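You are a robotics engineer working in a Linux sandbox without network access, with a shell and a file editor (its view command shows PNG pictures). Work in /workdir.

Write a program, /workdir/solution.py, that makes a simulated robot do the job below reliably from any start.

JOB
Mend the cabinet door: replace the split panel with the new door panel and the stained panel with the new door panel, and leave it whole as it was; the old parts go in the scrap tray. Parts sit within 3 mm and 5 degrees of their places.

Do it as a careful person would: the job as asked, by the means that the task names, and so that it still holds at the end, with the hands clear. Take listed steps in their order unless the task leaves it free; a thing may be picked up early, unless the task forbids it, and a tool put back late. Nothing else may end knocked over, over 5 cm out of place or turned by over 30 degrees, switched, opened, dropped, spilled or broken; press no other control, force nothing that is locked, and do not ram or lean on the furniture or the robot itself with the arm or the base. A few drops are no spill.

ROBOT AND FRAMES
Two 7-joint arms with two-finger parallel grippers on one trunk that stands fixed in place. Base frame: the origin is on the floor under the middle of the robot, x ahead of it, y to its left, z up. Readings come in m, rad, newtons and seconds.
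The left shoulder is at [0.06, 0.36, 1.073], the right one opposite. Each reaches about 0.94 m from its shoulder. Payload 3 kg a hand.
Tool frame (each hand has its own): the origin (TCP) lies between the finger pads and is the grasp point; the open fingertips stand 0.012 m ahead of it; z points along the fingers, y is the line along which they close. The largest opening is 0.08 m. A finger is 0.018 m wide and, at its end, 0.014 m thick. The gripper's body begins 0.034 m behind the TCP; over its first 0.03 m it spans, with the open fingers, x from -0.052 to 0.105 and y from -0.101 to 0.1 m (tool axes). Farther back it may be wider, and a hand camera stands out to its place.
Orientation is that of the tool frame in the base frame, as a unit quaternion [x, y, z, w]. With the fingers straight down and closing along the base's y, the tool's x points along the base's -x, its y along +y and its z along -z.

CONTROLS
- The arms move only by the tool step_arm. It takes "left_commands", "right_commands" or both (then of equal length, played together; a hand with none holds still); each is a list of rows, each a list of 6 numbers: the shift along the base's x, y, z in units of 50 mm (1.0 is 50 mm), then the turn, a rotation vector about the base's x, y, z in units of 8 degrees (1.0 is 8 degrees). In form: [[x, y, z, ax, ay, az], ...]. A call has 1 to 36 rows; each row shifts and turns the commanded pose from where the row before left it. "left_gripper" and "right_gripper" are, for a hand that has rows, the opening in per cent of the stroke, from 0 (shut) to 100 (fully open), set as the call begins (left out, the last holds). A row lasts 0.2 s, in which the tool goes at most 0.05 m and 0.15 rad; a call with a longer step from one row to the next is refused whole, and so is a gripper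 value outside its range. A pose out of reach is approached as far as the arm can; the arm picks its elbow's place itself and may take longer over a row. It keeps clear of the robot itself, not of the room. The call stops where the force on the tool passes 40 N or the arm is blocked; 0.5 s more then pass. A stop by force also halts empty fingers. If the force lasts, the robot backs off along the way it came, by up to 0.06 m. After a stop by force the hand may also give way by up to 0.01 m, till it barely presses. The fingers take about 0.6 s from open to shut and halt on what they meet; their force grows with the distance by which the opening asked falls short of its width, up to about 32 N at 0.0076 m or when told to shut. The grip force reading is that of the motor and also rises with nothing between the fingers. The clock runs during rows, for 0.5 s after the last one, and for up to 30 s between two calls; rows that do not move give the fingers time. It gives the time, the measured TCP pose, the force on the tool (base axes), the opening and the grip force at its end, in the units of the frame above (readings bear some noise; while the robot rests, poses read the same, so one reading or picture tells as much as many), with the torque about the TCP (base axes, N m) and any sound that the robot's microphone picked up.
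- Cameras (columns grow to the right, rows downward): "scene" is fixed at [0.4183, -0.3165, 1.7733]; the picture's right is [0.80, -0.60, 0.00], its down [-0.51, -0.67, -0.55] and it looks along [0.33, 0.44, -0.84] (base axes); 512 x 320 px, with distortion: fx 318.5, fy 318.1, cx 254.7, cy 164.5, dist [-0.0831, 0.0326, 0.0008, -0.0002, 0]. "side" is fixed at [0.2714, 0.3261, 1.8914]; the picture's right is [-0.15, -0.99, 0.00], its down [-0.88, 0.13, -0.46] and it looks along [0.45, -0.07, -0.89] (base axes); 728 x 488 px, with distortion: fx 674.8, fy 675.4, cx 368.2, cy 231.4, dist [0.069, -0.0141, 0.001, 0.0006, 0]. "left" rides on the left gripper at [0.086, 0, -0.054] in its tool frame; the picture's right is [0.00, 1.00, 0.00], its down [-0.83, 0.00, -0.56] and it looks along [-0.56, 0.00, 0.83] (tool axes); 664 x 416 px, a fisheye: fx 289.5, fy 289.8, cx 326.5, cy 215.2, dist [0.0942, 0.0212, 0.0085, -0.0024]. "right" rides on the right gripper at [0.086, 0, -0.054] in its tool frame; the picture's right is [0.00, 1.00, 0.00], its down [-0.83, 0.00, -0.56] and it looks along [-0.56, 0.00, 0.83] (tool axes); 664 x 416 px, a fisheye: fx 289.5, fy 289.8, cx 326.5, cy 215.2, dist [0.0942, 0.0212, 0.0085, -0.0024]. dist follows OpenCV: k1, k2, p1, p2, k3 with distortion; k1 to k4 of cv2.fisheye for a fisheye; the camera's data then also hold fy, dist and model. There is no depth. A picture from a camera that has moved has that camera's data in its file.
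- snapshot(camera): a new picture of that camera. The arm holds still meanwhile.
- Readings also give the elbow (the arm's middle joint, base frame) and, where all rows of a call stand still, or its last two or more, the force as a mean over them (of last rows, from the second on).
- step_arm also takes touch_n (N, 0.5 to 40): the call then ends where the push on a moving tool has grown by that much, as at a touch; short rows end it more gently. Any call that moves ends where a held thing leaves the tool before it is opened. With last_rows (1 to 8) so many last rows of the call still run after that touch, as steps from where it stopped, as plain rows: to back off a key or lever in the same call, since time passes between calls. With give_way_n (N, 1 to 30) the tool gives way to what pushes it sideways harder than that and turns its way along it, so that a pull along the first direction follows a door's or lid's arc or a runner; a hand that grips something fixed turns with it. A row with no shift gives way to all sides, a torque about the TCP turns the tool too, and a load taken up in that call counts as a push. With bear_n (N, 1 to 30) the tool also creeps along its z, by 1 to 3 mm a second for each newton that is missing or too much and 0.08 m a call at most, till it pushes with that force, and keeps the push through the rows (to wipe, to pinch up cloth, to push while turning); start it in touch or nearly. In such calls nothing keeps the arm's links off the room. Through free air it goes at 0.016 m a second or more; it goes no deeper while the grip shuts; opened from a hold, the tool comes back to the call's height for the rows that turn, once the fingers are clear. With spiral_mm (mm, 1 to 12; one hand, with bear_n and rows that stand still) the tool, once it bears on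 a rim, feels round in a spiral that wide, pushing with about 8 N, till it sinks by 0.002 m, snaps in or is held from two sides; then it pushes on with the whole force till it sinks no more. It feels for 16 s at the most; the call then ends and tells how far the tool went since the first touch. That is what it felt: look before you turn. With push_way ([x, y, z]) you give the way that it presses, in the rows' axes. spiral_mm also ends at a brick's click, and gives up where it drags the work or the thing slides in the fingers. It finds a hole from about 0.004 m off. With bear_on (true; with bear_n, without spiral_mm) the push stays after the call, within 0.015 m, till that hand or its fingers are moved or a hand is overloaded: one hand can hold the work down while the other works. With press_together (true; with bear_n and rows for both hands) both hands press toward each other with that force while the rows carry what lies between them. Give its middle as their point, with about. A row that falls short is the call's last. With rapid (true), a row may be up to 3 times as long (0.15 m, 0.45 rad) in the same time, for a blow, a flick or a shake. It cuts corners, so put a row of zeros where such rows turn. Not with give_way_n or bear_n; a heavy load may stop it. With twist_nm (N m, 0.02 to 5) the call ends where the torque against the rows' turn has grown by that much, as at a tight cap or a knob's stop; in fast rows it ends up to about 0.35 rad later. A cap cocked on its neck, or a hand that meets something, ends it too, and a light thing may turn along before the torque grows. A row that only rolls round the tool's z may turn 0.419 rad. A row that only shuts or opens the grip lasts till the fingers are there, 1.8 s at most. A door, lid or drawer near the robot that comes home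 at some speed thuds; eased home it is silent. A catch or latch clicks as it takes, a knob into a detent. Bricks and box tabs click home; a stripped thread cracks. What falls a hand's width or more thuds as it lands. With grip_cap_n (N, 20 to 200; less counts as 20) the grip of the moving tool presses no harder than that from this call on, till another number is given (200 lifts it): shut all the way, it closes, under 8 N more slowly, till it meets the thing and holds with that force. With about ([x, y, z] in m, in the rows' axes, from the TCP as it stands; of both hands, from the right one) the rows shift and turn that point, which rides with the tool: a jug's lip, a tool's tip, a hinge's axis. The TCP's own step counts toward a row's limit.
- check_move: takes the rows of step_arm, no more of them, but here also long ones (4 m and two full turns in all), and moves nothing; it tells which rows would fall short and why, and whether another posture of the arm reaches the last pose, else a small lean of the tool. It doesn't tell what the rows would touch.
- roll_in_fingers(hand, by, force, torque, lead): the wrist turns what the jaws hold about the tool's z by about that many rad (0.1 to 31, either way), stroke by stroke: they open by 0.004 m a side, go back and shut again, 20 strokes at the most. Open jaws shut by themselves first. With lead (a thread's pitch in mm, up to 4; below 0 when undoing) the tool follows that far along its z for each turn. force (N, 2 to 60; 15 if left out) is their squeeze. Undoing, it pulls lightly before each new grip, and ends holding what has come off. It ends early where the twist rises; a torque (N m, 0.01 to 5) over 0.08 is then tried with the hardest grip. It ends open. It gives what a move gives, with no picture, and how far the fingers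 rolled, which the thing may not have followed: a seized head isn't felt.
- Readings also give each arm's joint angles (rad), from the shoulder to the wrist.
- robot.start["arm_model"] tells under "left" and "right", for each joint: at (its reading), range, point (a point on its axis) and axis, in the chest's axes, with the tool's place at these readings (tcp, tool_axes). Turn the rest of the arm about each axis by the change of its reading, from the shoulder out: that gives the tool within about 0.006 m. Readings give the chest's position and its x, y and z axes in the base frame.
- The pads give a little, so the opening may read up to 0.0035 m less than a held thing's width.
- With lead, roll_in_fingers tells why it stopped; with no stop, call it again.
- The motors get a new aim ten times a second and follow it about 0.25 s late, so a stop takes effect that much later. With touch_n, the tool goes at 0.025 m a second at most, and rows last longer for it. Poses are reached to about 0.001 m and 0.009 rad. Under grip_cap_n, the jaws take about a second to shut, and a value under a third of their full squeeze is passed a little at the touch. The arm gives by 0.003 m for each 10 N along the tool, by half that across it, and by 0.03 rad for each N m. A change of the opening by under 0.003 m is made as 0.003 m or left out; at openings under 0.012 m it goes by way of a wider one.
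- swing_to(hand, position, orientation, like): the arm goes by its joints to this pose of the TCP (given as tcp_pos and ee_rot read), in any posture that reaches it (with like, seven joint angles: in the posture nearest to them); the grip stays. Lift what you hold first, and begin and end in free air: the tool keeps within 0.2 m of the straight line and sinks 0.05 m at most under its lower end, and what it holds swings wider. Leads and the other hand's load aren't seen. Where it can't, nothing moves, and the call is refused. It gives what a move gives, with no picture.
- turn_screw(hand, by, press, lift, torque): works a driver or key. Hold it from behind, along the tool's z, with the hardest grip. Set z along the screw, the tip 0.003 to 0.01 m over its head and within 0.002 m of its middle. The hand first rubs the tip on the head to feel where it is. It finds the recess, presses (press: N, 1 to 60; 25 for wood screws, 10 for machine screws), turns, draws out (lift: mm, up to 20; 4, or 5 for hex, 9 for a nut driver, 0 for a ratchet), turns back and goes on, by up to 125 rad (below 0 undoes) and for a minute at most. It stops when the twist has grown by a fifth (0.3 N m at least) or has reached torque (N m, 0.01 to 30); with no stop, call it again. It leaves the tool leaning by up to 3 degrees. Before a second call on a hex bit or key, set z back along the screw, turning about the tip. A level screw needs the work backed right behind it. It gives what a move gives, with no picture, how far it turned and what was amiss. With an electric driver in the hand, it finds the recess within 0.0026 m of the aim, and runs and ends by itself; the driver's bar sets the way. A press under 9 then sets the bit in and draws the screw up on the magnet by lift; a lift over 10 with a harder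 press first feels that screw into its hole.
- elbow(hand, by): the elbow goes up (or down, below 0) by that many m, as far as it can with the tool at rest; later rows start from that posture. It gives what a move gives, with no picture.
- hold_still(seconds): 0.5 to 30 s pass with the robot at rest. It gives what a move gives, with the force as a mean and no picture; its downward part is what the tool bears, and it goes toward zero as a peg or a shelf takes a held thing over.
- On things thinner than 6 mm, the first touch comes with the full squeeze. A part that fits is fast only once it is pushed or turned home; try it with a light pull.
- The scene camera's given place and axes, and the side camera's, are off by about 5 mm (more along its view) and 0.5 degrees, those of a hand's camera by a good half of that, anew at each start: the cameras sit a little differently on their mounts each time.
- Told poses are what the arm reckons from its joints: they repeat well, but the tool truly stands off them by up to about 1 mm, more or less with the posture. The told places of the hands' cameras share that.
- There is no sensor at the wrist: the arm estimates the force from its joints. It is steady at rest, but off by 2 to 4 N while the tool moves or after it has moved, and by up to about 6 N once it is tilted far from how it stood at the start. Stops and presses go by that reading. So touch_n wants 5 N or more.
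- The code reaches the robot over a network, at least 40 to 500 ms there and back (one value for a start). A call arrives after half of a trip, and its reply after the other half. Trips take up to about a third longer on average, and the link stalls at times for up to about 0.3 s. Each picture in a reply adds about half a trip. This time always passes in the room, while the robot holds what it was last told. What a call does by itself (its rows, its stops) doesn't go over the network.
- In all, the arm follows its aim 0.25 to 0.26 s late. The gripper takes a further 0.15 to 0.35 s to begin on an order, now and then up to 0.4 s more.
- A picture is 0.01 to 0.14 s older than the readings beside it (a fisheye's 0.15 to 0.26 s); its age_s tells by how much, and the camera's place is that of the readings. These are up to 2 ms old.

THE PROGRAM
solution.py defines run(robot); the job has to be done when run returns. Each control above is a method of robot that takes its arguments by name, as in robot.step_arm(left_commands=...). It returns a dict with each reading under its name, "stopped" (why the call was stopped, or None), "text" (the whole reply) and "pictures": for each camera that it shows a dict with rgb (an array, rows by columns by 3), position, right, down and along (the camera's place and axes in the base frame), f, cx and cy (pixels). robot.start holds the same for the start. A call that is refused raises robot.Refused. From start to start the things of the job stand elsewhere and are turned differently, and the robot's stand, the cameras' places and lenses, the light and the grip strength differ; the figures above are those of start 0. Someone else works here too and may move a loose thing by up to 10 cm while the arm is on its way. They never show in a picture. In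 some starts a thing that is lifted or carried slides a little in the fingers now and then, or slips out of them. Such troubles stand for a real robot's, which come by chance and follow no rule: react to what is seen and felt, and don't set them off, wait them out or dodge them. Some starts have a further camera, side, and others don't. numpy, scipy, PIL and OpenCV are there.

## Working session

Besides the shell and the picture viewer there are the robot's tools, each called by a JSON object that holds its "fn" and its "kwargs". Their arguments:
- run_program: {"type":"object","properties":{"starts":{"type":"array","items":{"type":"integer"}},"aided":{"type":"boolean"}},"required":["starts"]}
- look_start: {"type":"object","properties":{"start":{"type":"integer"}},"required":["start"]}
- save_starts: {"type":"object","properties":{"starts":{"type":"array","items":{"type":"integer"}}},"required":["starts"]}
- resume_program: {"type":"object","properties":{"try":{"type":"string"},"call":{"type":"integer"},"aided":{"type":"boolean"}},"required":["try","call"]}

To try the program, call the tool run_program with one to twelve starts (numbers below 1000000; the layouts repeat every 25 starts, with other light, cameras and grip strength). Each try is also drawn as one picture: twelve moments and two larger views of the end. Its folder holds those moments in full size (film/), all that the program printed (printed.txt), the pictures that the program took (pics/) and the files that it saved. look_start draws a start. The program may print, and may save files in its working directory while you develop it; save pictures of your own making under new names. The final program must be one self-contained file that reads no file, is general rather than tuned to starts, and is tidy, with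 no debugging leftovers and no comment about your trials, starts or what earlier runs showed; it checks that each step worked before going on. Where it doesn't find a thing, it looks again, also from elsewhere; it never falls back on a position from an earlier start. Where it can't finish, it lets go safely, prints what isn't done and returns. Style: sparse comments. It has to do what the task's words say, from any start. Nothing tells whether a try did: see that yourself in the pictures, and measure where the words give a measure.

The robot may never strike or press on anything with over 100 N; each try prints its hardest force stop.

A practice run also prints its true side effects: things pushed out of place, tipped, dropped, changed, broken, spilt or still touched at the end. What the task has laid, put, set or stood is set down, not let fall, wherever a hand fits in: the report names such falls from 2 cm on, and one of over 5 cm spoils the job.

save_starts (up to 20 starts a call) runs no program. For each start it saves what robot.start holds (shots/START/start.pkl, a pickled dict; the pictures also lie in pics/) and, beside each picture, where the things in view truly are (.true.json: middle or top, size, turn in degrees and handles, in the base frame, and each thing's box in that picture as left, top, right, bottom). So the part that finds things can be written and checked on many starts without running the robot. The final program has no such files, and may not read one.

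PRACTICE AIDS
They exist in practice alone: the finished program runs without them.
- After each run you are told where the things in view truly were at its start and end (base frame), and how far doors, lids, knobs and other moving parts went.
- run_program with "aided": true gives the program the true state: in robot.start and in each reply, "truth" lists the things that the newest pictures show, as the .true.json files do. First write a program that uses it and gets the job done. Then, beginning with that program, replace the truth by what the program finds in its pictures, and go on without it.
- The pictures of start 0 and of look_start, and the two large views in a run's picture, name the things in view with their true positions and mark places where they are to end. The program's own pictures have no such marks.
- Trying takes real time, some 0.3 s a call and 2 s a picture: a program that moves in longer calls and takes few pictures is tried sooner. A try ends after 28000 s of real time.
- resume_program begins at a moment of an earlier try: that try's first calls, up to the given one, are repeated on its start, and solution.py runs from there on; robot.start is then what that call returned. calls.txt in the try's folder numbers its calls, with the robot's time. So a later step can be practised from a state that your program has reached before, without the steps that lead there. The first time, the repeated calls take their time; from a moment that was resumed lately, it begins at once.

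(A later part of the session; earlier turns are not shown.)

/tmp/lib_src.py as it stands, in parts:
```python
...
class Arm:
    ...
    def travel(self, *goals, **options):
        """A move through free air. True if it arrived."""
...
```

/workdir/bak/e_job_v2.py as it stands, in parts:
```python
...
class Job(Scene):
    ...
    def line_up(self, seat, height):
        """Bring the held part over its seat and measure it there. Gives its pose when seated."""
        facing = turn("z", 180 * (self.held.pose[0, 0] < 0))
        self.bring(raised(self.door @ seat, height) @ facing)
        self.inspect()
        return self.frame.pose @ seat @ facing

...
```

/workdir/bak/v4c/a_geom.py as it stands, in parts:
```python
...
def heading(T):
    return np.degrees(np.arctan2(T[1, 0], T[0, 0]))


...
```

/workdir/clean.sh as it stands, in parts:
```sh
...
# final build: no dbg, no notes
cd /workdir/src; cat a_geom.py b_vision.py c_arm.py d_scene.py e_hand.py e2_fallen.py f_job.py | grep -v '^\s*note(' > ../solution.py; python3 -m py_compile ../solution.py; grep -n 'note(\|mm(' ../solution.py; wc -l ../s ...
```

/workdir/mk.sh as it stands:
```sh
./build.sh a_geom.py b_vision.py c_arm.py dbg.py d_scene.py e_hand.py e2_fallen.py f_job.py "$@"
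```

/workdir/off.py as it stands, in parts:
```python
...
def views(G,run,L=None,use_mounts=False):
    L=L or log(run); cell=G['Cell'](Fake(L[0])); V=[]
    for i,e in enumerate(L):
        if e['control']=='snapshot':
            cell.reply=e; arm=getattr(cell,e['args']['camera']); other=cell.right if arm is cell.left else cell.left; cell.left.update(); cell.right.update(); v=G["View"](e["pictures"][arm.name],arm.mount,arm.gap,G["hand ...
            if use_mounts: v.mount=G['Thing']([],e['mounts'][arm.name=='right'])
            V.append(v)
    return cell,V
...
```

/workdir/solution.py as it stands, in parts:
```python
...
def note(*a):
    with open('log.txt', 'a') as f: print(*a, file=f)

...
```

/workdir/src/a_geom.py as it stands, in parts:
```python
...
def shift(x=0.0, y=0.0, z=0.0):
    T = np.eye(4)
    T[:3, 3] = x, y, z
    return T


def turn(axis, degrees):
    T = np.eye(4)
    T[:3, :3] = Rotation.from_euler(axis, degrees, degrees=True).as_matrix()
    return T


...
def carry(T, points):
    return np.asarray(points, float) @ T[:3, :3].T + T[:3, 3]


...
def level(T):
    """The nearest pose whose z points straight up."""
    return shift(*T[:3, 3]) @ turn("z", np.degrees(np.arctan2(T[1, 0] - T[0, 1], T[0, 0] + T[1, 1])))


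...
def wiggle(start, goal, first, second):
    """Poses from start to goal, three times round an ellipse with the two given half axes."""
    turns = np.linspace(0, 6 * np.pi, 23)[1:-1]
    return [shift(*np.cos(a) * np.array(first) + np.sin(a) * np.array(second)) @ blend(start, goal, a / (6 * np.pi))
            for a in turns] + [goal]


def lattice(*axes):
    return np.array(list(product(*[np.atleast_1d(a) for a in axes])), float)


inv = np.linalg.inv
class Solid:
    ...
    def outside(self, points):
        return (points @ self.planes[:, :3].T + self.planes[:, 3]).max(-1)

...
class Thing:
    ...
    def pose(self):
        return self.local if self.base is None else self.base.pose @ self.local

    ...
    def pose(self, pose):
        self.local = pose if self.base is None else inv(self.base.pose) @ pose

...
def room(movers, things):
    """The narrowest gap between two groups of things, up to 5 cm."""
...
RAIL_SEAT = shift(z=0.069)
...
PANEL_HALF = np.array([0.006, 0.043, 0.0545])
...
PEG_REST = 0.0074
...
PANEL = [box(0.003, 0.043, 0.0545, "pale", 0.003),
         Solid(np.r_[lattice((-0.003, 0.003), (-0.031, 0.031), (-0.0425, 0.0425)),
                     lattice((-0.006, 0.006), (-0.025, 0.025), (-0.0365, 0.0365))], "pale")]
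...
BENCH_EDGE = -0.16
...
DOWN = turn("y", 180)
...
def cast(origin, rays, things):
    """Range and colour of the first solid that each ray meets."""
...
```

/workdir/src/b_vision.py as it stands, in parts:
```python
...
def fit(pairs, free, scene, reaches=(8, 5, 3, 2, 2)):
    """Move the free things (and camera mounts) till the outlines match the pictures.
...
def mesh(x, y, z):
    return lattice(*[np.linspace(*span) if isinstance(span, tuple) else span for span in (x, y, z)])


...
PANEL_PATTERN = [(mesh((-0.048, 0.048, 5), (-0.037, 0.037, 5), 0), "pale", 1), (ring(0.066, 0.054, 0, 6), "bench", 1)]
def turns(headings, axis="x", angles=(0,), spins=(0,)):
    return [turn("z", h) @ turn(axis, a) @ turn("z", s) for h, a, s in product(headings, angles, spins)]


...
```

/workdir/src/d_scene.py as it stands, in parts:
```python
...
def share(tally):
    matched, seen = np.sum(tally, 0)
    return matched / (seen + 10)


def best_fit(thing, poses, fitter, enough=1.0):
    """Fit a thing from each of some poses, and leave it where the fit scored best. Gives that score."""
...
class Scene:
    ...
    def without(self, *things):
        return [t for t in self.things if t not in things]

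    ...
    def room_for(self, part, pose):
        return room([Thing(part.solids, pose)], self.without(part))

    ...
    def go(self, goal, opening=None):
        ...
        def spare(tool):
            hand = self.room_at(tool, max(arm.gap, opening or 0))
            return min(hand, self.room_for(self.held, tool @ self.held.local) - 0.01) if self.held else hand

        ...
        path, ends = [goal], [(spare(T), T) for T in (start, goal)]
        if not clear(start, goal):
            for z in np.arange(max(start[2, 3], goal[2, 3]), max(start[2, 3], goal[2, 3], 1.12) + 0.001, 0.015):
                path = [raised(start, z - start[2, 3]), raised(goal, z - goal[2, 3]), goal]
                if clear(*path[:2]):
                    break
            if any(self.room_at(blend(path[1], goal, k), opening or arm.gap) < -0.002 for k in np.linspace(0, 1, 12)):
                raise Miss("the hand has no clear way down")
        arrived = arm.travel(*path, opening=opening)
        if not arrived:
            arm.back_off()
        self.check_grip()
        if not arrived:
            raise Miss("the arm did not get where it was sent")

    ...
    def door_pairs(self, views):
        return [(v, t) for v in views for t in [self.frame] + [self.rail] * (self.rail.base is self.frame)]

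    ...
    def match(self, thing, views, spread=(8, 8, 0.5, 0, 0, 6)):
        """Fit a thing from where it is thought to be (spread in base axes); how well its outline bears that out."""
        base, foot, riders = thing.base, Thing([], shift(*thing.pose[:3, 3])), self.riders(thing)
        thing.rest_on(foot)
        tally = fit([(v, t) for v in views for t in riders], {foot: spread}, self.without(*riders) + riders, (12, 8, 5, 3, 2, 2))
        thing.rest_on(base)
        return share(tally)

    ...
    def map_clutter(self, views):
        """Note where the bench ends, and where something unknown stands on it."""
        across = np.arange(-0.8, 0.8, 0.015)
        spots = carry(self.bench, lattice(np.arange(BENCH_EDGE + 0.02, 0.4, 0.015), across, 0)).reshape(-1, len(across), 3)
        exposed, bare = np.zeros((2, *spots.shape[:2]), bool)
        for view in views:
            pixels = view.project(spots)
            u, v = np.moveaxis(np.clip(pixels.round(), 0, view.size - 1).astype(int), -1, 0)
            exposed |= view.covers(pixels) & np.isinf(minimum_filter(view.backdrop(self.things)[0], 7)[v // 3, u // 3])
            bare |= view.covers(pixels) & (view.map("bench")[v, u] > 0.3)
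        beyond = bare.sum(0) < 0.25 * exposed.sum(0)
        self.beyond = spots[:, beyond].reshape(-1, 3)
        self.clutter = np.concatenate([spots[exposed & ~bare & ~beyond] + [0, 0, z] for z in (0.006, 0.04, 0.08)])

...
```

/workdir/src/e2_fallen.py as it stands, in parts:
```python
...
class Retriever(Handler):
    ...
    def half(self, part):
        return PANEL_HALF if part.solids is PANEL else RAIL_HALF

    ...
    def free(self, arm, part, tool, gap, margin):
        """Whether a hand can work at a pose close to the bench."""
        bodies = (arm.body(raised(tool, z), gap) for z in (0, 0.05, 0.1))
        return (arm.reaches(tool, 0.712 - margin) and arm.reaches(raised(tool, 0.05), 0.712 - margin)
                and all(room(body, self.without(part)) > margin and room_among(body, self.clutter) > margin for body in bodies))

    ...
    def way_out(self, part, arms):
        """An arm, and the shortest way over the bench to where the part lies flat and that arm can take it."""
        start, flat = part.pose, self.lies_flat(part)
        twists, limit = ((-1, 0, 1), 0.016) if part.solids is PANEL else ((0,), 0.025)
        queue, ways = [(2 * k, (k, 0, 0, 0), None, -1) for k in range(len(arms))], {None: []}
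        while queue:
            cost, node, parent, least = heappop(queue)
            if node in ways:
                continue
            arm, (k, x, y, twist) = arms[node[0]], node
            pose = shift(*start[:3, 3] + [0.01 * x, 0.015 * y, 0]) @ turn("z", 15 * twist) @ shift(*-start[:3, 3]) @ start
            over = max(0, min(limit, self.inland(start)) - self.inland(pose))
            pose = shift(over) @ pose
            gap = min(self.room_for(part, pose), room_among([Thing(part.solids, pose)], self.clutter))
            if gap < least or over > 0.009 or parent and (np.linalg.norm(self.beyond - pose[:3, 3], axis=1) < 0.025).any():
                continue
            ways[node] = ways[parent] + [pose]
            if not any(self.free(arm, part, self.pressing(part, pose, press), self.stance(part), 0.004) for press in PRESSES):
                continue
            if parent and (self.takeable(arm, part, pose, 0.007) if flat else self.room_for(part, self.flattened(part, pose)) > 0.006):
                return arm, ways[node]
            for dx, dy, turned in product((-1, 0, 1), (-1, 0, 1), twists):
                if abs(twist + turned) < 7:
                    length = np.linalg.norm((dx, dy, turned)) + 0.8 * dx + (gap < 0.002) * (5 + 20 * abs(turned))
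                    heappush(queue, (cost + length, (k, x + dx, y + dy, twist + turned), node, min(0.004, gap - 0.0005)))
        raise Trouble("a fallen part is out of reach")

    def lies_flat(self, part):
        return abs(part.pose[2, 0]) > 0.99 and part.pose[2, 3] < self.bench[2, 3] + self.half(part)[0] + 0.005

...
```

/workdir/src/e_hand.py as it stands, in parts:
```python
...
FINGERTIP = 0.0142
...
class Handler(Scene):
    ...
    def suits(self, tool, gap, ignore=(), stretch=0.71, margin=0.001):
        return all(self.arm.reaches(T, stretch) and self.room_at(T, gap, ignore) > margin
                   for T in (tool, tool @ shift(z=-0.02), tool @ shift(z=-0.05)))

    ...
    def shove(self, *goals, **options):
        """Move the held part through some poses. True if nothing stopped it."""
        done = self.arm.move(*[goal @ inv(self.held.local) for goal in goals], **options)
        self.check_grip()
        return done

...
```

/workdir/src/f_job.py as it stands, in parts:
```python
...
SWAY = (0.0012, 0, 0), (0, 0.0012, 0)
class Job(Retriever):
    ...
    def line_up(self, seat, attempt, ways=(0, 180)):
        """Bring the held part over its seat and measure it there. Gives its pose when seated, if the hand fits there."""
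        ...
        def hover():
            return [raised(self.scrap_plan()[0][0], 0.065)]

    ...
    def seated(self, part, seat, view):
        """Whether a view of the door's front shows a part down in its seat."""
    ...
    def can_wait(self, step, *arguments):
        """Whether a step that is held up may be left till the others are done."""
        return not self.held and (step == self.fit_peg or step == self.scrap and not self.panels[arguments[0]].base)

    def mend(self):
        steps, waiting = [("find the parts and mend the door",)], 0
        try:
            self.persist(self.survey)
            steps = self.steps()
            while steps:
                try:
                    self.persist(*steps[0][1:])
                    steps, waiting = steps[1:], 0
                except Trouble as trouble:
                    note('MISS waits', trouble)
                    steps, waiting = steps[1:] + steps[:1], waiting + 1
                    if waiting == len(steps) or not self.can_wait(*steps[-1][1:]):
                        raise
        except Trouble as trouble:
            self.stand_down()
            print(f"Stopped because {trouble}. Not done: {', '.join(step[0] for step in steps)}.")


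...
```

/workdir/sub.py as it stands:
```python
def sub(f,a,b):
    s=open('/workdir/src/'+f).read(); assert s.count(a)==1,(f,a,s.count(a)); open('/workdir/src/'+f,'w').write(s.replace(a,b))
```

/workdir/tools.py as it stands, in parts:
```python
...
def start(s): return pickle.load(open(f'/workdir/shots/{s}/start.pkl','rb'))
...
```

```bash
cd /workdir; for r in $(ls runs | awk -F_ '$1>=12'); do f=runs/$r/log.txt; [ -f $f ] || continue; awk -v r=$r '/^#/{if($0~/held thing left/){print r,$1,$3,$5,$6,$7}}' $f; done | sed 's/:[0-9]*//g' | awk '{k=$1; sub(/^[0-9]*_/,"",k); key=k $2 $4; if(!(key in s)){s[key]=1; print}}' | cut -c1-120; ls runs | awk -F_ '$1>=12' | wc -l
```

```text
016_start1 #128 travel<go<bring [0.5875, 0.2861, 0.8881]
021_start28 #149 travel<go<bring [0.5868, 0.2887, 0.9047]
021_start33 #67 travel<go<approach [0.7455, -0.0867, 1.0129]
028_start25 #28 l 0.8033, 0.7646] F
030_start36 #70 travel<go<approach [0.7424, -0.0326, 1.0625]
030_start59 #68 travel<go<approach [0.7892, 0.0073, 1.0488]
033_start25 #44 l 0.7885, 0.8119] F
035_start25 #33 scoop [0.658, 0.7798, 0.7994]
036_start25 #30 scoop [0.6586, 0.788, 0.8088]
055_start62 #158 travel<go<bring [0.5863, 0.2919, 0.8728]
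059_start10 #116 move<travel<go [0.7305, -0.0838, 0.8833]
059_start13 #368 move<scoop<retrieve [0.611, 0.2139, 0.8067]
059_start13 #385 move<scoop<retrieve [0.6136, 0.2574, 0.7962]
059_start13 #420 move<scoop<retrieve [0.5898, 0.2893, 0.8083]
059_start13 #461 move<scoop<retrieve [0.5988, 0.2594, 0.7886]
060_start66 #113 travel<go<approach [0.6074, 0.2895, 1.0137]
060_start70 #195 shove<pick<pick [0.6171, 0.1332, 0.8083]
061_start81 #158 travel<go<go [0.6026, 0.2906, 0.9727]
065_start90 #179 travel<go<bring [0.6385, 0.4694, 0.9771]
068_start110 #119 travel<go<approach [0.6007, 0.2401, 0.8822]
069_start2 #52 move<travel<follow [0.6749, 0.2908, 0.9308]
070_start117 #117 travel<go<go [0.6737, 0.2907, 0.9381]
070_start117 #246 scoop<retrieve<pick [0.6074, 0.2933, 0.7975]
070_start117 #264 scoop<retrieve<pick [0.6114, 0.3082, 0.8006]
070_start117 #282 scoop<retrieve<pick [0.611, 0.3364, 0.8059]
070_start117 #302 scoop<retrieve<pick [0.6103, 0.3155, 0.7986]
070_start117 #319 scoop<retrieve<pick [0.6121, 0.2948, 0.8032]
070_start117 #338 scoop<retrieve<pick [0.611, 0.2706, 0.8056]
070_start122 #52 travel<go<bring [0.6737, 0.2897, 0.9308]
070_start122 #184 travel<go<go [0.5885, 0.2846, 0.8768]
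076_start19 #265 move<travel<go [0.5955, 0.1114, 0.9152]
078_start2 #176 move<travel<go [0.5869, 0.2899, 0.9224]
078_start4 #52 move<travel<go [0.6741, 0.2407, 0.9285]
249
```

```bash
cd /workdir; python3 - <<'E'
from sub import sub
sub('f_job.py','''                    note('MISS waits', trouble)
                    steps, waiting = steps[1:] + steps[:1], waiting + 1
                    if waiting == len(steps) or not self.can_wait(*steps[-1][1:]):
                        raise
''','''                    note('MISS waits', trouble)
                    if waiting + 1 == len(steps) or not self.can_wait(*steps[0][1:]):
                        raise
                    steps, waiting = steps[1:] + steps[:1], waiting + 1
''')
E
./clean.sh; cp solution.py /tmp/before.py; cd src; grep -n '' a_geom.py b_vision.py c_arm.py d_scene.py e_hand.py e2_fallen.py f_job.py | grep -v ':\s*note(' | awk '{s=$0; sub(/^[^:]*:[^:]*:/,"",s); if(length(s)>120) print}' | sed 's/^\([a-z0-9]*\)_[a-z]*\.py/\1/'; python3 -c "import black" ; python3 -c "import autopep8"; python3 -c "import yapf"
```

```text
1822 ../solution.py
a:160:            if t.outside(carry(into_b, s.middle)) - s.radius < least and s.outside(carry(inv(into_b), t.middle)) - t.radius < least:
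b:8:ALIKE = {"red": ["red", "brown"], "brown": ["red", "brown"], "bench": WOODS + ["red", "brown", ""], "pale": WOODS + [""]}
b:267:    (np.r_[mesh(0, (-0.165, 0.165, 12), [-0.068, 0.069]), mesh(0, [-0.159, -0.05, 0.05, 0.159], (-0.04, 0.04, 4))], "red", 1),
b:278:                (np.r_[mesh([-0.04, 0.04], (-0.17, 0.17, 6), 0), mesh([-0.004, 0.004], [-0.205, -0.195, 0.195, 0.205], 0)], "red", -1)]
b:293:    (PANEL, PANEL_PATTERN, turns(range(0, 180, 15)) + turns(range(0, 360, 20), "y", range(18, 91, 18), range(0, 180, 45)),
b:316:    return max(cv2.matchTemplate(first, second[6:-6, 6:-6][::i, ::j], cv2.TM_CCOEFF_NORMED).max() for i, j in product(SIDES, SIDES))
c:45:        return distance < stretch and -195 < angle < 108 and hanging(tool)[2, 2] < 0.1 and self.side * tool[1, 3] > self.limit
c:115:            ahead, facing = shift(0.55, self.shoulder[1], 1.04), shift(*-self.pose[:3, 3]) @ level(self.pose @ DOWN) @ DOWN
c:116:            for goal in shift(0.54 - self.pose[0, 3], 0, 0.03) @ self.pose, ahead @ turn("y", -45) @ facing, ahead @ facing:
d:70:        way = (shift(*-0.035 * self.bench[:3, 0]) @ raised(high, -z) for z in np.arange(0, high[2, 3] - low[2, 3], 0.01))
d:88:            return all(spare(T) > min([0.015] + [gap - 0.002 + 0.2 * apart(T, end)[0] for gap, end in ends]) for T in between)
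d:155:                for self.frame.pose in search([view], [], DOOR_PATTERN, spots, turns(range(-30, 31, 10)), (15, 15, 15, 0, 0, 10)):
d:156:                    tally = fit(self.door_pairs([view]), {self.frame: (15, 15, 15, 0, 0, 3)}, self.things, (16, 12, 8, 5, 3, 2))
d:169:            tally = fit(pairs, {self.frame: (8, 8, 8, 0, 0, 2), arm.mount: MOUNT_SPREAD}, self.things, (14, 10, 6, 4, 3, 2))
d:189:        tally = fit([(v, t) for v in views for t in riders], {foot: spread}, self.without(*riders) + riders, (12, 8, 5, 3, 2, 2))
d:202:        return [pose for pose in poses if room([Thing(PANEL, pose)], [t for t in self.without(part) if t.solids is PANEL]) > 0]
d:209:        return panel is not self.held and (abs(carry(inv(self.tray.pose), panel.pose[:3, 3])) < (0.06, 0.08, 0.04)).all()
d:219:            drops = cast(np.array([0, 0, 1000]), unit(spots - [0, 0, 1000]), [t for t in others if t.solids in (JIG, TRAY, STAND)])[0]
d:224:        guesses = [pose @ twist for pose in search(views, others + [bench], pattern, spots, rotations, spread, floor) for twist in twists]
d:257:        spots = carry(self.bench, lattice(np.arange(BENCH_EDGE + 0.02, 0.4, 0.015), across, 0)).reshape(-1, len(across), 3)
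d:273:        """Go to hover(), a pose and an opening that depend on the thing, till a picture from there confirms the thing."""
d:294:        for thing, seen_in, side in (self.stand, [views[0], above_stand], 0.3), (self.tray, [views[0], views[3], views[-1]], -0.35):
d:311:        score = best_fit(part, poses, lambda: share(fit([(v, part) for v in views], {part: spread}, self.things, (7, 5, 3, 2, 2))[-1:]), 0.75)
d:328:        fit([(views[1], t) for t in [self.frame] + views[1].hands[:2]], {self.eye.mount: (1.5, 1.5, 1.5, 0.3, 0.3, 0.3)}, self.things)
e:26:    return shift(x, 0, FINGERTIP * np.cos(tip) + 0.009 * abs(np.sin(tip)) - PEG_REST) @ turn("z", yaw) @ turn("y", tilt) @ DOWN, width
e:35:PEG_GRIPS = [peg_grip(yaw, tilt) for tilt in (0, -30, 30, -45, 45) for yaw in (0, 180, 90, -90, 30, -30, 150, -150, 50, -50, 130, -130)]
e:36:EDGE_GRIPS = [(turn("z", 180) @ shift(-0.0055, offset) @ turn("z", 15) @ turn("y", -90) @ ALONG, 0.041) for offset in (0, -0.015, 0.015)]
e:38:PANEL_GRIPS = grips_from_top(PANEL, 0.012, (0.027, 0.023, 0.018, 0.012), (0, 0.012, -0.012, 0.02, -0.02, 0.023, -0.023), (0, 12, 20, -12))
e:39:CROSS_GRIPS = [grip for tip in (90, -90) for grip in grips_from_top(PANEL, 0.012, (0.025, 0.018), (0, 0.025, -0.025), (0,), tip)]
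e:55:        """The best grip, width and opening, if any, that suit the part where it lies, and at its seat if one is given."""
e:63:            part.pose = max((part.pose @ twin for twin in twins), key=lambda T: 4 * T[2, 2] - 2 * T[0, 2] + T[0, 0] + T[2, 0])
e:65:        for again, spare, way, (stretch, margin), (grip, width) in product((False, True), (SPARE, 0.008), (0, 180), limits, grips):
e:66:            if (again == any(grip is other for other in self.blocked) and self.suits(part.pose @ grip, width + spare, [part], stretch, 0.002)
e:95:        if part.base is self.stand and share(fit([(view, part)], {part: (0.7, 5, 0.5, 0, 0.7, 0.7)}, self.things)) < 0.35:
e:146:            return [self.bench @ shift(-0.123, y) @ T @ stance for T in turns((0, 180)) for y in (0, -0.03, 0.03, -0.06, 0.06, -0.09, 0.09)]
e:148:        spots = [(-0.097, 0.225), (-0.115, 0.225), (-0.097, 0.26)] + list(product((-0.08, -0.122), (0.16, 0.12, 0.08, 0.05, 0.2)))
e:150:        return sorted(places, key=lambda place: -min(self.room_at(place @ PEG_GRIPS[0][0] @ shift(z=-0.008), 0.037), 0.0095))
e:161:            if self.room_for(part, place) < (0.0005 if part.solids is PANEL else 0.004) or not self.suits(tool_at(place), arm.gap + SPARE):
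e:186:        score = best_fit(peg, self.berths(peg), lambda: share(fit([(view, peg)], {peg: (3, 0, 0, 0, 0, 0)}, self.things)))
e2:7:           for tilt, near, height in ((0, 0, 0.0105), (20, 0.008, 0.013), (32, 0.018, 0.0137)) for yaw in range(0, 360, 20)]
e2:36:                and all(room(body, self.without(part)) > margin and room_among(body, self.clutter) > margin for body in bodies))
e2:70:            pose = shift(*start[:3, 3] + [0.01 * x, 0.015 * y, 0]) @ turn("z", 15 * twist) @ shift(*-start[:3, 3]) @ start
e2:74:            if gap < least or over > 0.009 or parent and (np.linalg.norm(self.beyond - pose[:3, 3], axis=1) < 0.025).any():
e2:77:            if not any(self.free(arm, part, self.pressing(part, pose, press), self.stance(part), 0.004) for press in PRESSES):
e2:79:            if parent and (self.takeable(arm, part, pose, 0.007) if flat else self.room_for(part, self.flattened(part, pose)) > 0.006):
e2:84:                    heappush(queue, (cost + length, (k, x + dx, y + dy, twist + turned), node, min(0.004, gap - 0.0005)))
e2:136:        """The ways to tip a leaning panel up on its foot with one finger: the tool poses, and the grip that ends them."""
e2:139:            twin = max((twist @ T for T in turns((0, 180), "x", (0, 180))), key=lambda T: (panel.pose @ T)[2, [0, 2]].sum())
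e2:146:            if 5 < rise < 52 and abs(foot[2, 1]) < 0.3 and self.suits(path[0], 0.04, stretch=0.7) and self.suits(last, 0.04, [panel]):
e2:174:        """Tool poses that stand a panel on its long edge near the bench's front, and then go round to its short edge."""
e2:175:        spots = [self.bench @ shift(BENCH_EDGE + 0.075, y) @ turn("z", yaw) for y in np.arange(0.44, -0.3, -0.03) for yaw in (0, 180)]
e2:181:            if (held[0, 1] * grip[0, 1] > 0 and last[2, 3] - pose[2, 3] > 0.019 and grip[2, 3] > 0.031 and last[0, 2] > 0.7 and last[2, 2] < 0.01
e2:183:                    and all(self.suits(T, 0.022, stretch=0.7, margin=0.004) for T in (first, blend(corner, last, 0.5), last))):
e2:205:            hovers = [self.footprint(rail.pose) @ shift(0, end * 0.13, z) @ T @ DOWN for z in (0.08, 0.14, 0.22) for T in turns((0, 180))]
f:63:        """Bring the held part over its seat and measure it there. Gives its pose when seated, if the hand fits there."""
f:102:        """A box round the held panel that lies about in line with the fingers: its pose in the hand, and its half sizes."""
f:119:            if all(self.suits(T, self.arm.gap, margin=0.004) and self.room_for(panel, T @ panel.local) > 0.004 for T in path):
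f:135:                return path, foot @ shift(0.0145 - half[2], 0, PANEL_HALF[0]) @ turn("y", -90) @ inv(local) @ self.held.local
f:143:        for panel.pose in sorted(places, key=lambda place: apart(place, before)[0] - 0.2 * abs(place[:3, 2] @ before[:3, 2])):
f:232:            path += [shift(0, side * y, top) @ aim] + wiggle(shift(0, side * y, top) @ aim, shift(0, side * y, bottom) @ aim, *SWAY)
f:243:        goal = self.line_up(RAIL_SEAT, attempt, (0, 180) if rail.pose[:3, 1] @ self.heading.pose[:3, 1] > 0 else (180, 0))
f:252:        if self.shove(*wiggle(pose(0.003, 0.055, 3), pose(0.003, 0.046, 3), *SWAY), pose(0.003, 0.042, 3), pace=0.002, touch_n=9):
f:256:            self.shove(*wiggle(pose(y, 0.042, 3), pose(y, 0.035, 0), SWAY[0], (0, 0, 0)), pose(y + 0.0005, short - 0.0015, 0),
f:284:        self.shove(*wiggle(hole @ shift(-0.022), hole @ shift(-0.011), SWAY[1], (0, 0, 0.0012)), hole @ shift(-0.008), pace=0.002, touch_n=9)Traceback (most recent call last):
  File "<string>", line 1, in <module>
    import black
ModuleNotFoundError: No module named 'black'
Traceback (most recent call last):
  File "<string>", line 1, in <module>
    import autopep8
ModuleNotFoundError: No module named 'autopep8'
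Traceback (most recent call last):
  File "<string>", line 1, in <module>
    import yapf
ModuleNotFoundError: No module named 'yapf'
```

```bash
cd /workdir; cat > /tmp/wrap.py <<'E'
# pure re-wraps: (file, line-start marker, [break-before markers], indent or None = align with open bracket)
import re,sys,ast
sys.path.insert(0,'/workdir')
from sub import sub
def W(f, start, *breaks, paren=None, ind=None):
    p='/workdir/src/'+f; L=open(p).read().split('\n')
    hit=[i for i,l in enumerate(L) if l.strip().startswith(start)]
    assert len(hit)==1,(f,start,hit)
    l=L[hit[0]]
    if paren:
        i=l.index(paren)+len(paren); end=len(l)-(l.endswith(':'))
        l=l[:i]+'('+l[i:end]+')'+l[end:]
    out=[]; done=''
    for b in breaks:
        assert l.count(b)>=1,(b,l)
        k=l.index(b); head=l[:k].rstrip(); out.append(head)
        st=[]
        for line in out:
            for j,c in enumerate(line):
                if c in '([{': st.append(j+1)
                elif c in ')]}' and st: st.pop()
        n=ind if ind is not None else st[-1]
        if ind is None and re.match(r'\s*if \($',out[0][:n]): n+=4
        l=' '*n+l[k:]
    out.append(l); L[hit[0]:hit[0]+1]=out; open(p,'w').write('\n'.join(L))
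a,b,c,d,e,e2,f='a_geom.py b_vision.py c_arm.py d_scene.py e_hand.py e2_fallen.py f_job.py'.split()
W(a,'if t.outside(carry(into_b, s.middle))','and s.outside',paren='if ')
W(b,'ALIKE =','"bench"')
W(b,'(np.r_[mesh(0, (-0.165','mesh(0, [-0.159')
W(b,'(np.r_[mesh([-0.04, 0.04]','mesh([-0.004')
W(b,'(PANEL, PANEL_PATTERN','turns(range(0, 180, 15))')
W(b,'return max(cv2.match','for i, j')
W(c,'return distance < stretch','and self.side',paren='return ')
W(c,'for goal in shift(0.54','ahead @ turn',paren=' in ')
W(d,'way = (shift(*-0.035','for z in')
W(d,'return all(spare(T)','for T in between')
W(d,'for self.frame.pose in search','(15, 15, 15')
W(d,'tally = fit(self.door_pairs([view]), {self.frame: (15','self.things')
W(d,'tally = fit(pairs,','self.things')
W(d,'tally = fit([(v, t) for v in views for t in riders]','self.without')
W(d,'return [pose for pose in poses if room','if room')
W(d,'return panel is not self.held and','and (abs',paren='return ')
W(d,'drops = cast(','[t for t')
W(d,'guesses = [pose @ twist','for twist')
W(d,'for thing, seen_in, side in','(self.tray',paren=' in ')
W(d,'fit([(views[1], t)','{self.eye')
W(e,'PEG_GRIPS =','for yaw')
W(e,'EDGE_GRIPS =','for offset')
W(e,'PANEL_GRIPS =','(0, 0.012, -0.012')
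W(e,'CROSS_GRIPS =','for grip in')
W(e,'part.pose = max((part.pose @ twin','key=')
W(e,'for again, spare','limits, grips')
W(e,'if (again ==','and self.suits')
W(e,'if part.base is self.stand and','and share',paren='if ')
W(e,'return [self.bench @ shift(-0.123','for T in')
W(e,'return sorted(places','key=')
W(e,'if self.room_for(part, place) <','or not',paren='if ')
W(e,'score = best_fit(peg','lambda')
W(e2,'for tilt, near','for yaw',ind=11)
W(e2,'and all(room(body, self.without(part))','for body')
W(e2,'if gap < least','or parent',paren='if ')
W(e2,'if not any(self.free(','for press')
W(e2,'if parent and (self.takeable','else self.room_for')
W(e2,'twin = max((twist','key=')
W(e2,'if 5 < rise','and self.suits(path',paren='if ')
W(e2,'spots = [self.bench','for y in')
W(e2,'if (held[0, 1]','and last[0, 2]')
W(e2,'and all(self.suits(T, 0.022','for T in')
W(e2,'hovers = [','for z in')
W(f,'if all(self.suits(T, self.arm.gap','for T in path')
W(f,'for panel.pose in sorted(places','key=')
W(f,'if self.shove(*wiggle(pose(0.003','pose(0.003, 0.042')
W(f,'self.shove(*wiggle(hole','hole @ shift(-0.008)')
sub(f,'''SWAY[0], (0, 0, 0)), pose(y + 0.0005, short - 0.0015, 0),
                       pace''','''SWAY[0], (0, 0, 0)),
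                       pose(y + 0.0005, short - 0.0015, 0), pace''')
E
python3 /tmp/wrap.py && ./clean.sh && python3 - <<'E'
import ast
print('same AST', ast.dump(ast.parse(open('/tmp/before.py').read()))==ast.dump(ast.parse(open('/workdir/solution.py').read())))
E
python3 - <<'E'
import sys; sys.path.insert(0,'/workdir')
from sub import sub
c,d,e,e2,f='c_arm.py d_scene.py e_hand.py e2_fallen.py f_job.py'.split()
sub(c,'''            ahead, facing = shift(0.55, self.shoulder[1], 1.04), shift(*-self.pose[:3, 3]) @ level(self.pose @ DOWN) @ DOWN
''','''            ahead = shift(0.55, self.shoulder[1], 1.04)
            facing = shift(*-self.pose[:3, 3]) @ level(self.pose @ DOWN) @ DOWN
''')
sub(d,'''        across = np.arange(-0.8, 0.8, 0.015)
        spots = carry(self.bench, lattice(np.arange(BENCH_EDGE + 0.02, 0.4, 0.015), across, 0)).reshape(-1, len(across), 3)
''','''        ahead, across = np.arange(BENCH_EDGE + 0.02, 0.4, 0.015), np.arange(-0.8, 0.8, 0.015)
        spots = carry(self.bench, lattice(ahead, across, 0)).reshape(len(ahead), len(across), 3)
''')
sub(d,'"""Go to hover(), a pose and an opening that depend on the thing, till a picture from there confirms the thing."""','"""Go to the pose and opening that hover() gives, till a picture from there confirms the thing."""')
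sub(d,'''        score = best_fit(part, poses, lambda: share(fit([(v, part) for v in views], {part: spread}, self.things, (7, 5, 3, 2, 2))[-1:]), 0.75)
''','''        pairs, reaches = [(view, part) for view in views], (7, 5, 3, 2, 2)
        score = best_fit(part, poses, lambda: share(fit(pairs, {part: spread}, self.things, reaches)[-1:]), 0.75)
''')
sub(e,'''    return shift(x, 0, FINGERTIP * np.cos(tip) + 0.009 * abs(np.sin(tip)) - PEG_REST) @ turn("z", yaw) @ turn("y", tilt) @ DOWN, width
''','''    height = FINGERTIP * np.cos(tip) + 0.009 * abs(np.sin(tip)) - PEG_REST
    return shift(x, 0, height) @ turn("z", yaw) @ turn("y", tilt) @ DOWN, width
''')
sub(e,'"""The best grip, width and opening, if any, that suit the part where it lies, and at its seat if one is given."""','"""The best grip, width and opening, if any, that suit the part where it lies and at its seat."""')
sub(e,'''        spots = [(-0.097, 0.225), (-0.115, 0.225), (-0.097, 0.26)] + list(product((-0.08, -0.122), (0.16, 0.12, 0.08, 0.05, 0.2)))
''','''        spots = [(-0.097, 0.225), (-0.115, 0.225), (-0.097, 0.26),
                 *product((-0.08, -0.122), (0.16, 0.12, 0.08, 0.05, 0.2))]
''')
sub(e2,'''            pose = shift(*start[:3, 3] + [0.01 * x, 0.015 * y, 0]) @ turn("z", 15 * twist) @ shift(*-start[:3, 3]) @ start
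''','''            pose = shift(0.01 * x, 0.015 * y) @ pivot @ turn("z", 15 * twist) @ inv(pivot) @ start
''')
sub(e2,'''        start, flat = part.pose, self.lies_flat(part)
''','''        start, pivot, flat = part.pose, shift(*part.pose[:3, 3]), self.lies_flat(part)
''')
sub(e2,'''                    heappush(queue, (cost + length, (k, x + dx, y + dy, twist + turned), node, min(0.004, gap - 0.0005)))
''','''                    onward = k, x + dx, y + dy, twist + turned
                    heappush(queue, (cost + length, onward, node, min(0.004, gap - 0.0005)))
''')
sub(e2,'"""The ways to tip a leaning panel up on its foot with one finger: the tool poses, and the grip that ends them."""','"""The ways to tip a leaning panel up with one finger: the tool poses, and the grip that ends them."""')
sub(e2,'"""Tool poses that stand a panel on its long edge near the bench\'s front, and then go round to its short edge."""','"""Tool poses that stand a panel on its long edge, and then go round to its short edge."""')
sub(f,'"""Bring the held part over its seat and measure it there. Gives its pose when seated, if the hand fits there."""','"""Bring the held part over its seat and measure it there. Gives its pose when seated."""')
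sub(f,'"""A box round the held panel that lies about in line with the fingers: its pose in the hand, and its half sizes."""','"""A box round the held panel, about in line with the fingers: its pose in the hand and its half sizes."""')
sub(f,'''                return path, foot @ shift(0.0145 - half[2], 0, PANEL_HALF[0]) @ turn("y", -90) @ inv(local) @ self.held.local
''','''                lying = foot @ shift(0.0145 - half[2], 0, PANEL_HALF[0]) @ turn("y", -90)
                return path, lying @ inv(local) @ self.held.local
''')
sub(f,'''            path += [shift(0, side * y, top) @ aim] + wiggle(shift(0, side * y, top) @ aim, shift(0, side * y, bottom) @ aim, *SWAY)
''','''            first, last = shift(0, side * y, top) @ aim, shift(0, side * y, bottom) @ aim
            path += [first] + wiggle(first, last, *SWAY)
''')
sub(f,'''        goal = self.line_up(RAIL_SEAT, attempt, (0, 180) if rail.pose[:3, 1] @ self.heading.pose[:3, 1] > 0 else (180, 0))
''','''        as_before = rail.pose[:3, 1] @ self.heading.pose[:3, 1] > 0
        goal = self.line_up(RAIL_SEAT, attempt, (0, 180) if as_before else (180, 0))
''')
E
./clean.sh; awk 'length>120{print FILENAME":"FNR": "$0}' solution.py; diff /tmp/before.py solution.py | grep '^>' | cut -c1-130 | head -130
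```

```text
1869 ../solution.py
same AST True
1877 ../solution.py
>             if (t.outside(carry(into_b, s.middle)) - s.radius < least
>                     and s.outside(carry(inv(into_b), t.middle)) - t.radius < least):
> ALIKE = {"red": ["red", "brown"], "brown": ["red", "brown"],
>          "bench": WOODS + ["red", "brown", ""], "pale": WOODS + [""]}
>     (np.r_[mesh(0, (-0.165, 0.165, 12), [-0.068, 0.069]),
>            mesh(0, [-0.159, -0.05, 0.05, 0.159], (-0.04, 0.04, 4))], "red", 1),
>                 (np.r_[mesh([-0.04, 0.04], (-0.17, 0.17, 6), 0),
>                        mesh([-0.004, 0.004], [-0.205, -0.195, 0.195, 0.205], 0)], "red", -1)]
>     (PANEL, PANEL_PATTERN,
>      turns(range(0, 180, 15)) + turns(range(0, 360, 20), "y", range(18, 91, 18), range(0, 180, 45)),
>     return max(cv2.matchTemplate(first, second[6:-6, 6:-6][::i, ::j], cv2.TM_CCOEFF_NORMED).max()
>                for i, j in product(SIDES, SIDES))
>         return (distance < stretch and -195 < angle < 108 and hanging(tool)[2, 2] < 0.1
>                 and self.side * tool[1, 3] > self.limit)
>             ahead = shift(0.55, self.shoulder[1], 1.04)
>             facing = shift(*-self.pose[:3, 3]) @ level(self.pose @ DOWN) @ DOWN
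>             for goal in (shift(0.54 - self.pose[0, 3], 0, 0.03) @ self.pose,
>                          ahead @ turn("y", -45) @ facing, ahead @ facing):
>         way = (shift(*-0.035 * self.bench[:3, 0]) @ raised(high, -z)
>                for z in np.arange(0, high[2, 3] - low[2, 3], 0.01))
>             return all(spare(T) > min([0.015] + [gap - 0.002 + 0.2 * apart(T, end)[0] for gap, end in ends])
>                        for T in between)
>                 for self.frame.pose in search([view], [], DOOR_PATTERN, spots, turns(range(-30, 31, 10)),
>                                               (15, 15, 15, 0, 0, 10)):
>                     tally = fit(self.door_pairs([view]), {self.frame: (15, 15, 15, 0, 0, 3)},
>                                 self.things, (16, 12, 8, 5, 3, 2))
>             tally = fit(pairs, {self.frame: (8, 8, 8, 0, 0, 2), arm.mount: MOUNT_SPREAD},
>                         self.things, (14, 10, 6, 4, 3, 2))
>         tally = fit([(v, t) for v in views for t in riders], {foot: spread},
>                     self.without(*riders) + riders, (12, 8, 5, 3, 2, 2))
>         return [pose for pose in poses
>                 if room([Thing(PANEL, pose)], [t for t in self.without(part) if t.solids is PANEL]) > 0]
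>         return (panel is not self.held
>                 and (abs(carry(inv(self.tray.pose), panel.pose[:3, 3])) < (0.06, 0.08, 0.04)).all())
>             drops = cast(np.array([0, 0, 1000]), unit(spots - [0, 0, 1000]),
>                          [t for t in others if t.solids in (JIG, TRAY, STAND)])[0]
>         guesses = [pose @ twist for pose in search(views, others + [bench], pattern, spots, rotations, spread, floor)
>                    for twist in twists]
>         ahead, across = np.arange(BENCH_EDGE + 0.02, 0.4, 0.015), np.arange(-0.8, 0.8, 0.015)
>         spots = carry(self.bench, lattice(ahead, across, 0)).reshape(len(ahead), len(across), 3)
>         """Go to the pose and opening that hover() gives, till a picture from there confirms the thing."""
>         for thing, seen_in, side in ((self.stand, [views[0], above_stand], 0.3),
>                                      (self.tray, [views[0], views[3], views[-1]], -0.35)):
>         pairs, reaches = [(view, part) for view in views], (7, 5, 3, 2, 2)
>         score = best_fit(part, poses, lambda: share(fit(pairs, {part: spread}, self.things, reaches)[-1:]), 0.75)
>         fit([(views[1], t) for t in [self.frame] + views[1].hands[:2]],
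>             {self.eye.mount: (1.5, 1.5, 1.5, 0.3, 0.3, 0.3)}, self.things)
>     height = FINGERTIP * np.cos(tip) + 0.009 * abs(np.sin(tip)) - PEG_REST
>     return shift(x, 0, height) @ turn("z", yaw) @ turn("y", tilt) @ DOWN, width
> PEG_GRIPS = [peg_grip(yaw, tilt) for tilt in (0, -30, 30, -45, 45)
>              for yaw in (0, 180, 90, -90, 30, -30, 150, -150, 50, -50, 130, -130)]
> EDGE_GRIPS = [(turn("z", 180) @ shift(-0.0055, offset) @ turn("z", 15) @ turn("y", -90) @ ALONG, 0.041)
>               for offset in (0, -0.015, 0.015)]
> PANEL_GRIPS = grips_from_top(PANEL, 0.012, (0.027, 0.023, 0.018, 0.012),
>                              (0, 0.012, -0.012, 0.02, -0.02, 0.023, -0.023), (0, 12, 20, -12))
> CROSS_GRIPS = [grip for tip in (90, -90)
>                for grip in grips_from_top(PANEL, 0.012, (0.025, 0.018), (0, 0.025, -0.025), (0,), tip)]
>         """The best grip, width and opening, if any, that suit the part where it lies and at its seat."""
>             part.pose = max((part.pose @ twin for twin in twins),
>                             key=lambda T: 4 * T[2, 2] - 2 * T[0, 2] + T[0, 0] + T[2, 0])
>         for again, spare, way, (stretch, margin), (grip, width) in product((False, True), (SPARE, 0.008), (0, 180),
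>                                                                            limits, grips):
>             if (again == any(grip is other for other in self.blocked)
>                     and self.suits(part.pose @ grip, width + spare, [part], stretch, 0.002)
>         if (part.base is self.stand
>                 and share(fit([(view, part)], {part: (0.7, 5, 0.5, 0, 0.7, 0.7)}, self.things)) < 0.35):
>             return [self.bench @ shift(-0.123, y) @ T @ stance
>                     for T in turns((0, 180)) for y in (0, -0.03, 0.03, -0.06, 0.06, -0.09, 0.09)]
>         spots = [(-0.097, 0.225), (-0.115, 0.225), (-0.097, 0.26),
>                  *product((-0.08, -0.122), (0.16, 0.12, 0.08, 0.05, 0.2))]
>         return sorted(places,
>                       key=lambda place: -min(self.room_at(place @ PEG_GRIPS[0][0] @ shift(z=-0.008), 0.037), 0.0095))
>             if (self.room_for(part, place) < (0.0005 if part.solids is PANEL else 0.004)
>                     or not self.suits(tool_at(place), arm.gap + SPARE)):
>         score = best_fit(peg, self.berths(peg),
>                          lambda: share(fit([(view, peg)], {peg: (3, 0, 0, 0, 0, 0)}, self.things)))
>            for tilt, near, height in ((0, 0, 0.0105), (20, 0.008, 0.013), (32, 0.018, 0.0137))
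>            for yaw in range(0, 360, 20)]
>                 and all(room(body, self.without(part)) > margin and room_among(body, self.clutter) > margin
>                         for body in bodies))
>         start, pivot, flat = part.pose, shift(*part.pose[:3, 3]), self.lies_flat(part)
>             pose = shift(0.01 * x, 0.015 * y) @ pivot @ turn("z", 15 * twist) @ inv(pivot) @ start
>             if (gap < least or over > 0.009
>                     or parent and (np.linalg.norm(self.beyond - pose[:3, 3], axis=1) < 0.025).any()):
>             if not any(self.free(arm, part, self.pressing(part, pose, press), self.stance(part), 0.004)
>                        for press in PRESSES):
>             if parent and (self.takeable(arm, part, pose, 0.007) if flat
>                            else self.room_for(part, self.flattened(part, pose)) > 0.006):
>                     onward = k, x + dx, y + dy, twist + turned
>                     heappush(queue, (cost + length, onward, node, min(0.004, gap - 0.0005)))
>         """The ways to tip a leaning panel up with one finger: the tool poses, and the grip that ends them."""
>             twin = max((twist @ T for T in turns((0, 180), "x", (0, 180))),
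>                        key=lambda T: (panel.pose @ T)[2, [0, 2]].sum())
>             if (5 < rise < 52 and abs(foot[2, 1]) < 0.3
>                     and self.suits(path[0], 0.04, stretch=0.7) and self.suits(last, 0.04, [panel])):
>         """Tool poses that stand a panel on its long edge, and then go round to its short edge."""
>         spots = [self.bench @ shift(BENCH_EDGE + 0.075, y) @ turn("z", yaw)
>                  for y in np.arange(0.44, -0.3, -0.03) for yaw in (0, 180)]
>             if (held[0, 1] * grip[0, 1] > 0 and last[2, 3] - pose[2, 3] > 0.019 and grip[2, 3] > 0.031
>                     and last[0, 2] > 0.7 and last[2, 2] < 0.01
>                     and all(self.suits(T, 0.022, stretch=0.7, margin=0.004)
>                             for T in (first, blend(corner, last, 0.5), last))):
>             hovers = [self.footprint(rail.pose) @ shift(0, end * 0.13, z) @ T @ DOWN
>                       for z in (0.08, 0.14, 0.22) for T in turns((0, 180))]
>         """Bring the held part over its seat and measure it there. Gives its pose when seated."""
>         """A box round the held panel, about in line with the fingers: its pose in the hand and its half sizes."""
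>             if all(self.suits(T, self.arm.gap, margin=0.004) and self.room_for(panel, T @ panel.local) > 0.004
>                    for T in path):
>                 lying = foot @ shift(0.0145 - half[2], 0, PANEL_HALF[0]) @ turn("y", -90)
>                 return path, lying @ inv(local) @ self.held.local
>         for panel.pose in sorted(places,
>                                  key=lambda place: apart(place, before)[0] - 0.2 * abs(place[:3, 2] @ before[:3, 2])):
>             first, last = shift(0, side * y, top) @ aim, shift(0, side * y, bottom) @ aim
>             path += [first] + wiggle(first, last, *SWAY)
>         as_before = rail.pose[:3, 1] @ self.heading.pose[:3, 1] > 0
>         goal = self.line_up(RAIL_SEAT, attempt, (0, 180) if as_before else (180, 0))
>         if self.shove(*wiggle(pose(0.003, 0.055, 3), pose(0.003, 0.046, 3), *SWAY),
>                       pose(0.003, 0.042, 3), pace=0.002, touch_n=9):
>             self.shove(*wiggle(pose(y, 0.042, 3), pose(y, 0.035, 0), SWAY[0], (0, 0, 0)),
>                        pose(y + 0.0005, short - 0.0015, 0), pace=0.002, touch_n=12)
>         self.shove(*wiggle(hole @ shift(-0.022), hole @ shift(-0.011), SWAY[1], (0, 0, 0.0012)),
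>                    hole @ shift(-0.008), pace=0.002, touch_n=9)
```

```bash
cd /workdir; python3 - <<'E'
from sub import sub
sub('f_job.py','''                except Trouble as trouble:
                    note('MISS waits', trouble)
''','''                except Trouble:
                    note('MISS waits', __import__('sys').exc_info()[1])
''')
sub('d_scene.py','''        arrived = arm.travel(*path, opening=opening)
''','''        outwards = self.held and goal[0, 3] < start[0, 3] - 0.02  # A load goes gently towards the bench's edge.
        arrived = arm.travel(*path, opening=opening, pace=0.015 if outwards else 0.04)
''')
E
cat > src/z_cfg.py <<'E'

DROP_SEED, DROP_STOP = 13, False
DROP_WHAT = [("lift the rail off", 0.08, 0.24), ("lift the rail off", 0.08, 0.24), ("scrap the split panel", 0.17, 0.34), ("scrap the stained panel", 0.15, 0.3)]
E
./mk.sh z_cfg.py z_drop.py; awk '/^#/' runs/070_start118/log.txt | sed -n '38,62p' | sed 's/:[0-9]*//g' | cut -c1-100
```

```text
#54 113s travel<go<bring l [0.5878, 0.2899, 0.7904] F [0.0, 0.3, -0.6] g 0.0211
#56 115s set_down<lift_rail<persist l [0.5876, 0.2908, 0.7654] F [-0.7, 0.6, -0.1] g 0.0211
#57 117s set_down<lift_rail<persist l [0.5873, 0.2906, 0.7555] F [0.1, -0.3, -1.0] g 0.0211
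#58 119s grip<let_go<set_down l [0.5874, 0.2905, 0.7556] F [1.0, -0.3, 0.8] g 0.043
#59 121s travel<let_go<set_down l [0.5873, 0.2894, 0.815] F [1.1, 0.4, 1.4] g 0.043
#61 130s travel<go<approach l [0.7105, 0.3714, 0.9332] F [-0.4, 0.9, 1.6] g 0.034
#63 132s travel<grasp<pick l [0.7091, 0.3719, 0.9082] F [0.6, 0.3, 1.1] g 0.034
#64 135s grasp<pick<pick l [0.7097, 0.3721, 0.8682] F [0.9, -0.1, 1.1] g 0.034
#65 137s grip<grasp<pick l [0.7097, 0.3723, 0.8682] F [1.0, 0.1, 1.3] g 0.0121
#66 144s shove<pick<pick l [0.7092, 0.3717, 1.0338] F [2.0, 0.6, 0.3] g 0.0121
#67 147s travel<inspect<scrap r [0.5295, 0.1708, 1.1204] F [1.0, -4.2, -2.3] g 0.0801
#70 151s travel<inspect<scrap r [0.3596, -0.26, 1.12] F [1.6, -2.5, -3.0] g 0.0801
#71 154s travel<go<go l [0.6745, 0.3722, 0.9234] F [-0.1, 1.9, 0.9] g 0.0121
#72 159s travel<go<approach l [0.636, 0.3554, 1.0438] F [0.6, 0.8, 0.9] g 0.0121
#73 164s travel<go<approach l [0.6, 0.3393, 0.883] F [0.8, -0.1, -0.2] g 0.0121
#75 168s carry_low<scrap<persist l [0.5997, 0.3389, 0.8302] F [0.7, 0.1, -0.4] g 0.0121
#76 170s travel<carry_low<scrap l [0.5994, 0.1985, 0.8296] F [0.8, 0.5, 0.1] g 0.0121
#77 173s travel<go<carry_low l [0.5989, 0.059, 0.884] F [-0.4, 0.0, 0.2] g 0.0121
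#78 178s travel<go<approach l [0.7856, -0.0334, 0.8828] F [1.3, 0.7, 0.0] g 0.0121
#80 184s scrap<persist<mend l [0.7862, -0.0349, 0.8289] F [0.3, 0.7, 2.2] g 0.0121
#81 185s scrap<persist<mend l [0.7865, -0.0348, 0.8175] F [0.0, -0.8, 1.1] g 0.0121
#82 187s scrap<persist<mend l [0.7858, -0.0349, 0.8171] F [-0.4, -0.1, 1.2] g 0.0299
#83 188s scrap<persist<mend l [0.7859, -0.035, 0.8171] F [-0.3, -0.2, 1.0] g 0.0551
#84 189s scrap<persist<mend l [0.7859, -0.0349, 0.8169] F [-0.3, -0.2, 1.0] g 0.0801
#85 194s scrap<persist<mend l [0.7526, -0.0185, 0.7926] F [1.7, -0.3, 2.3] g 0.0801
```

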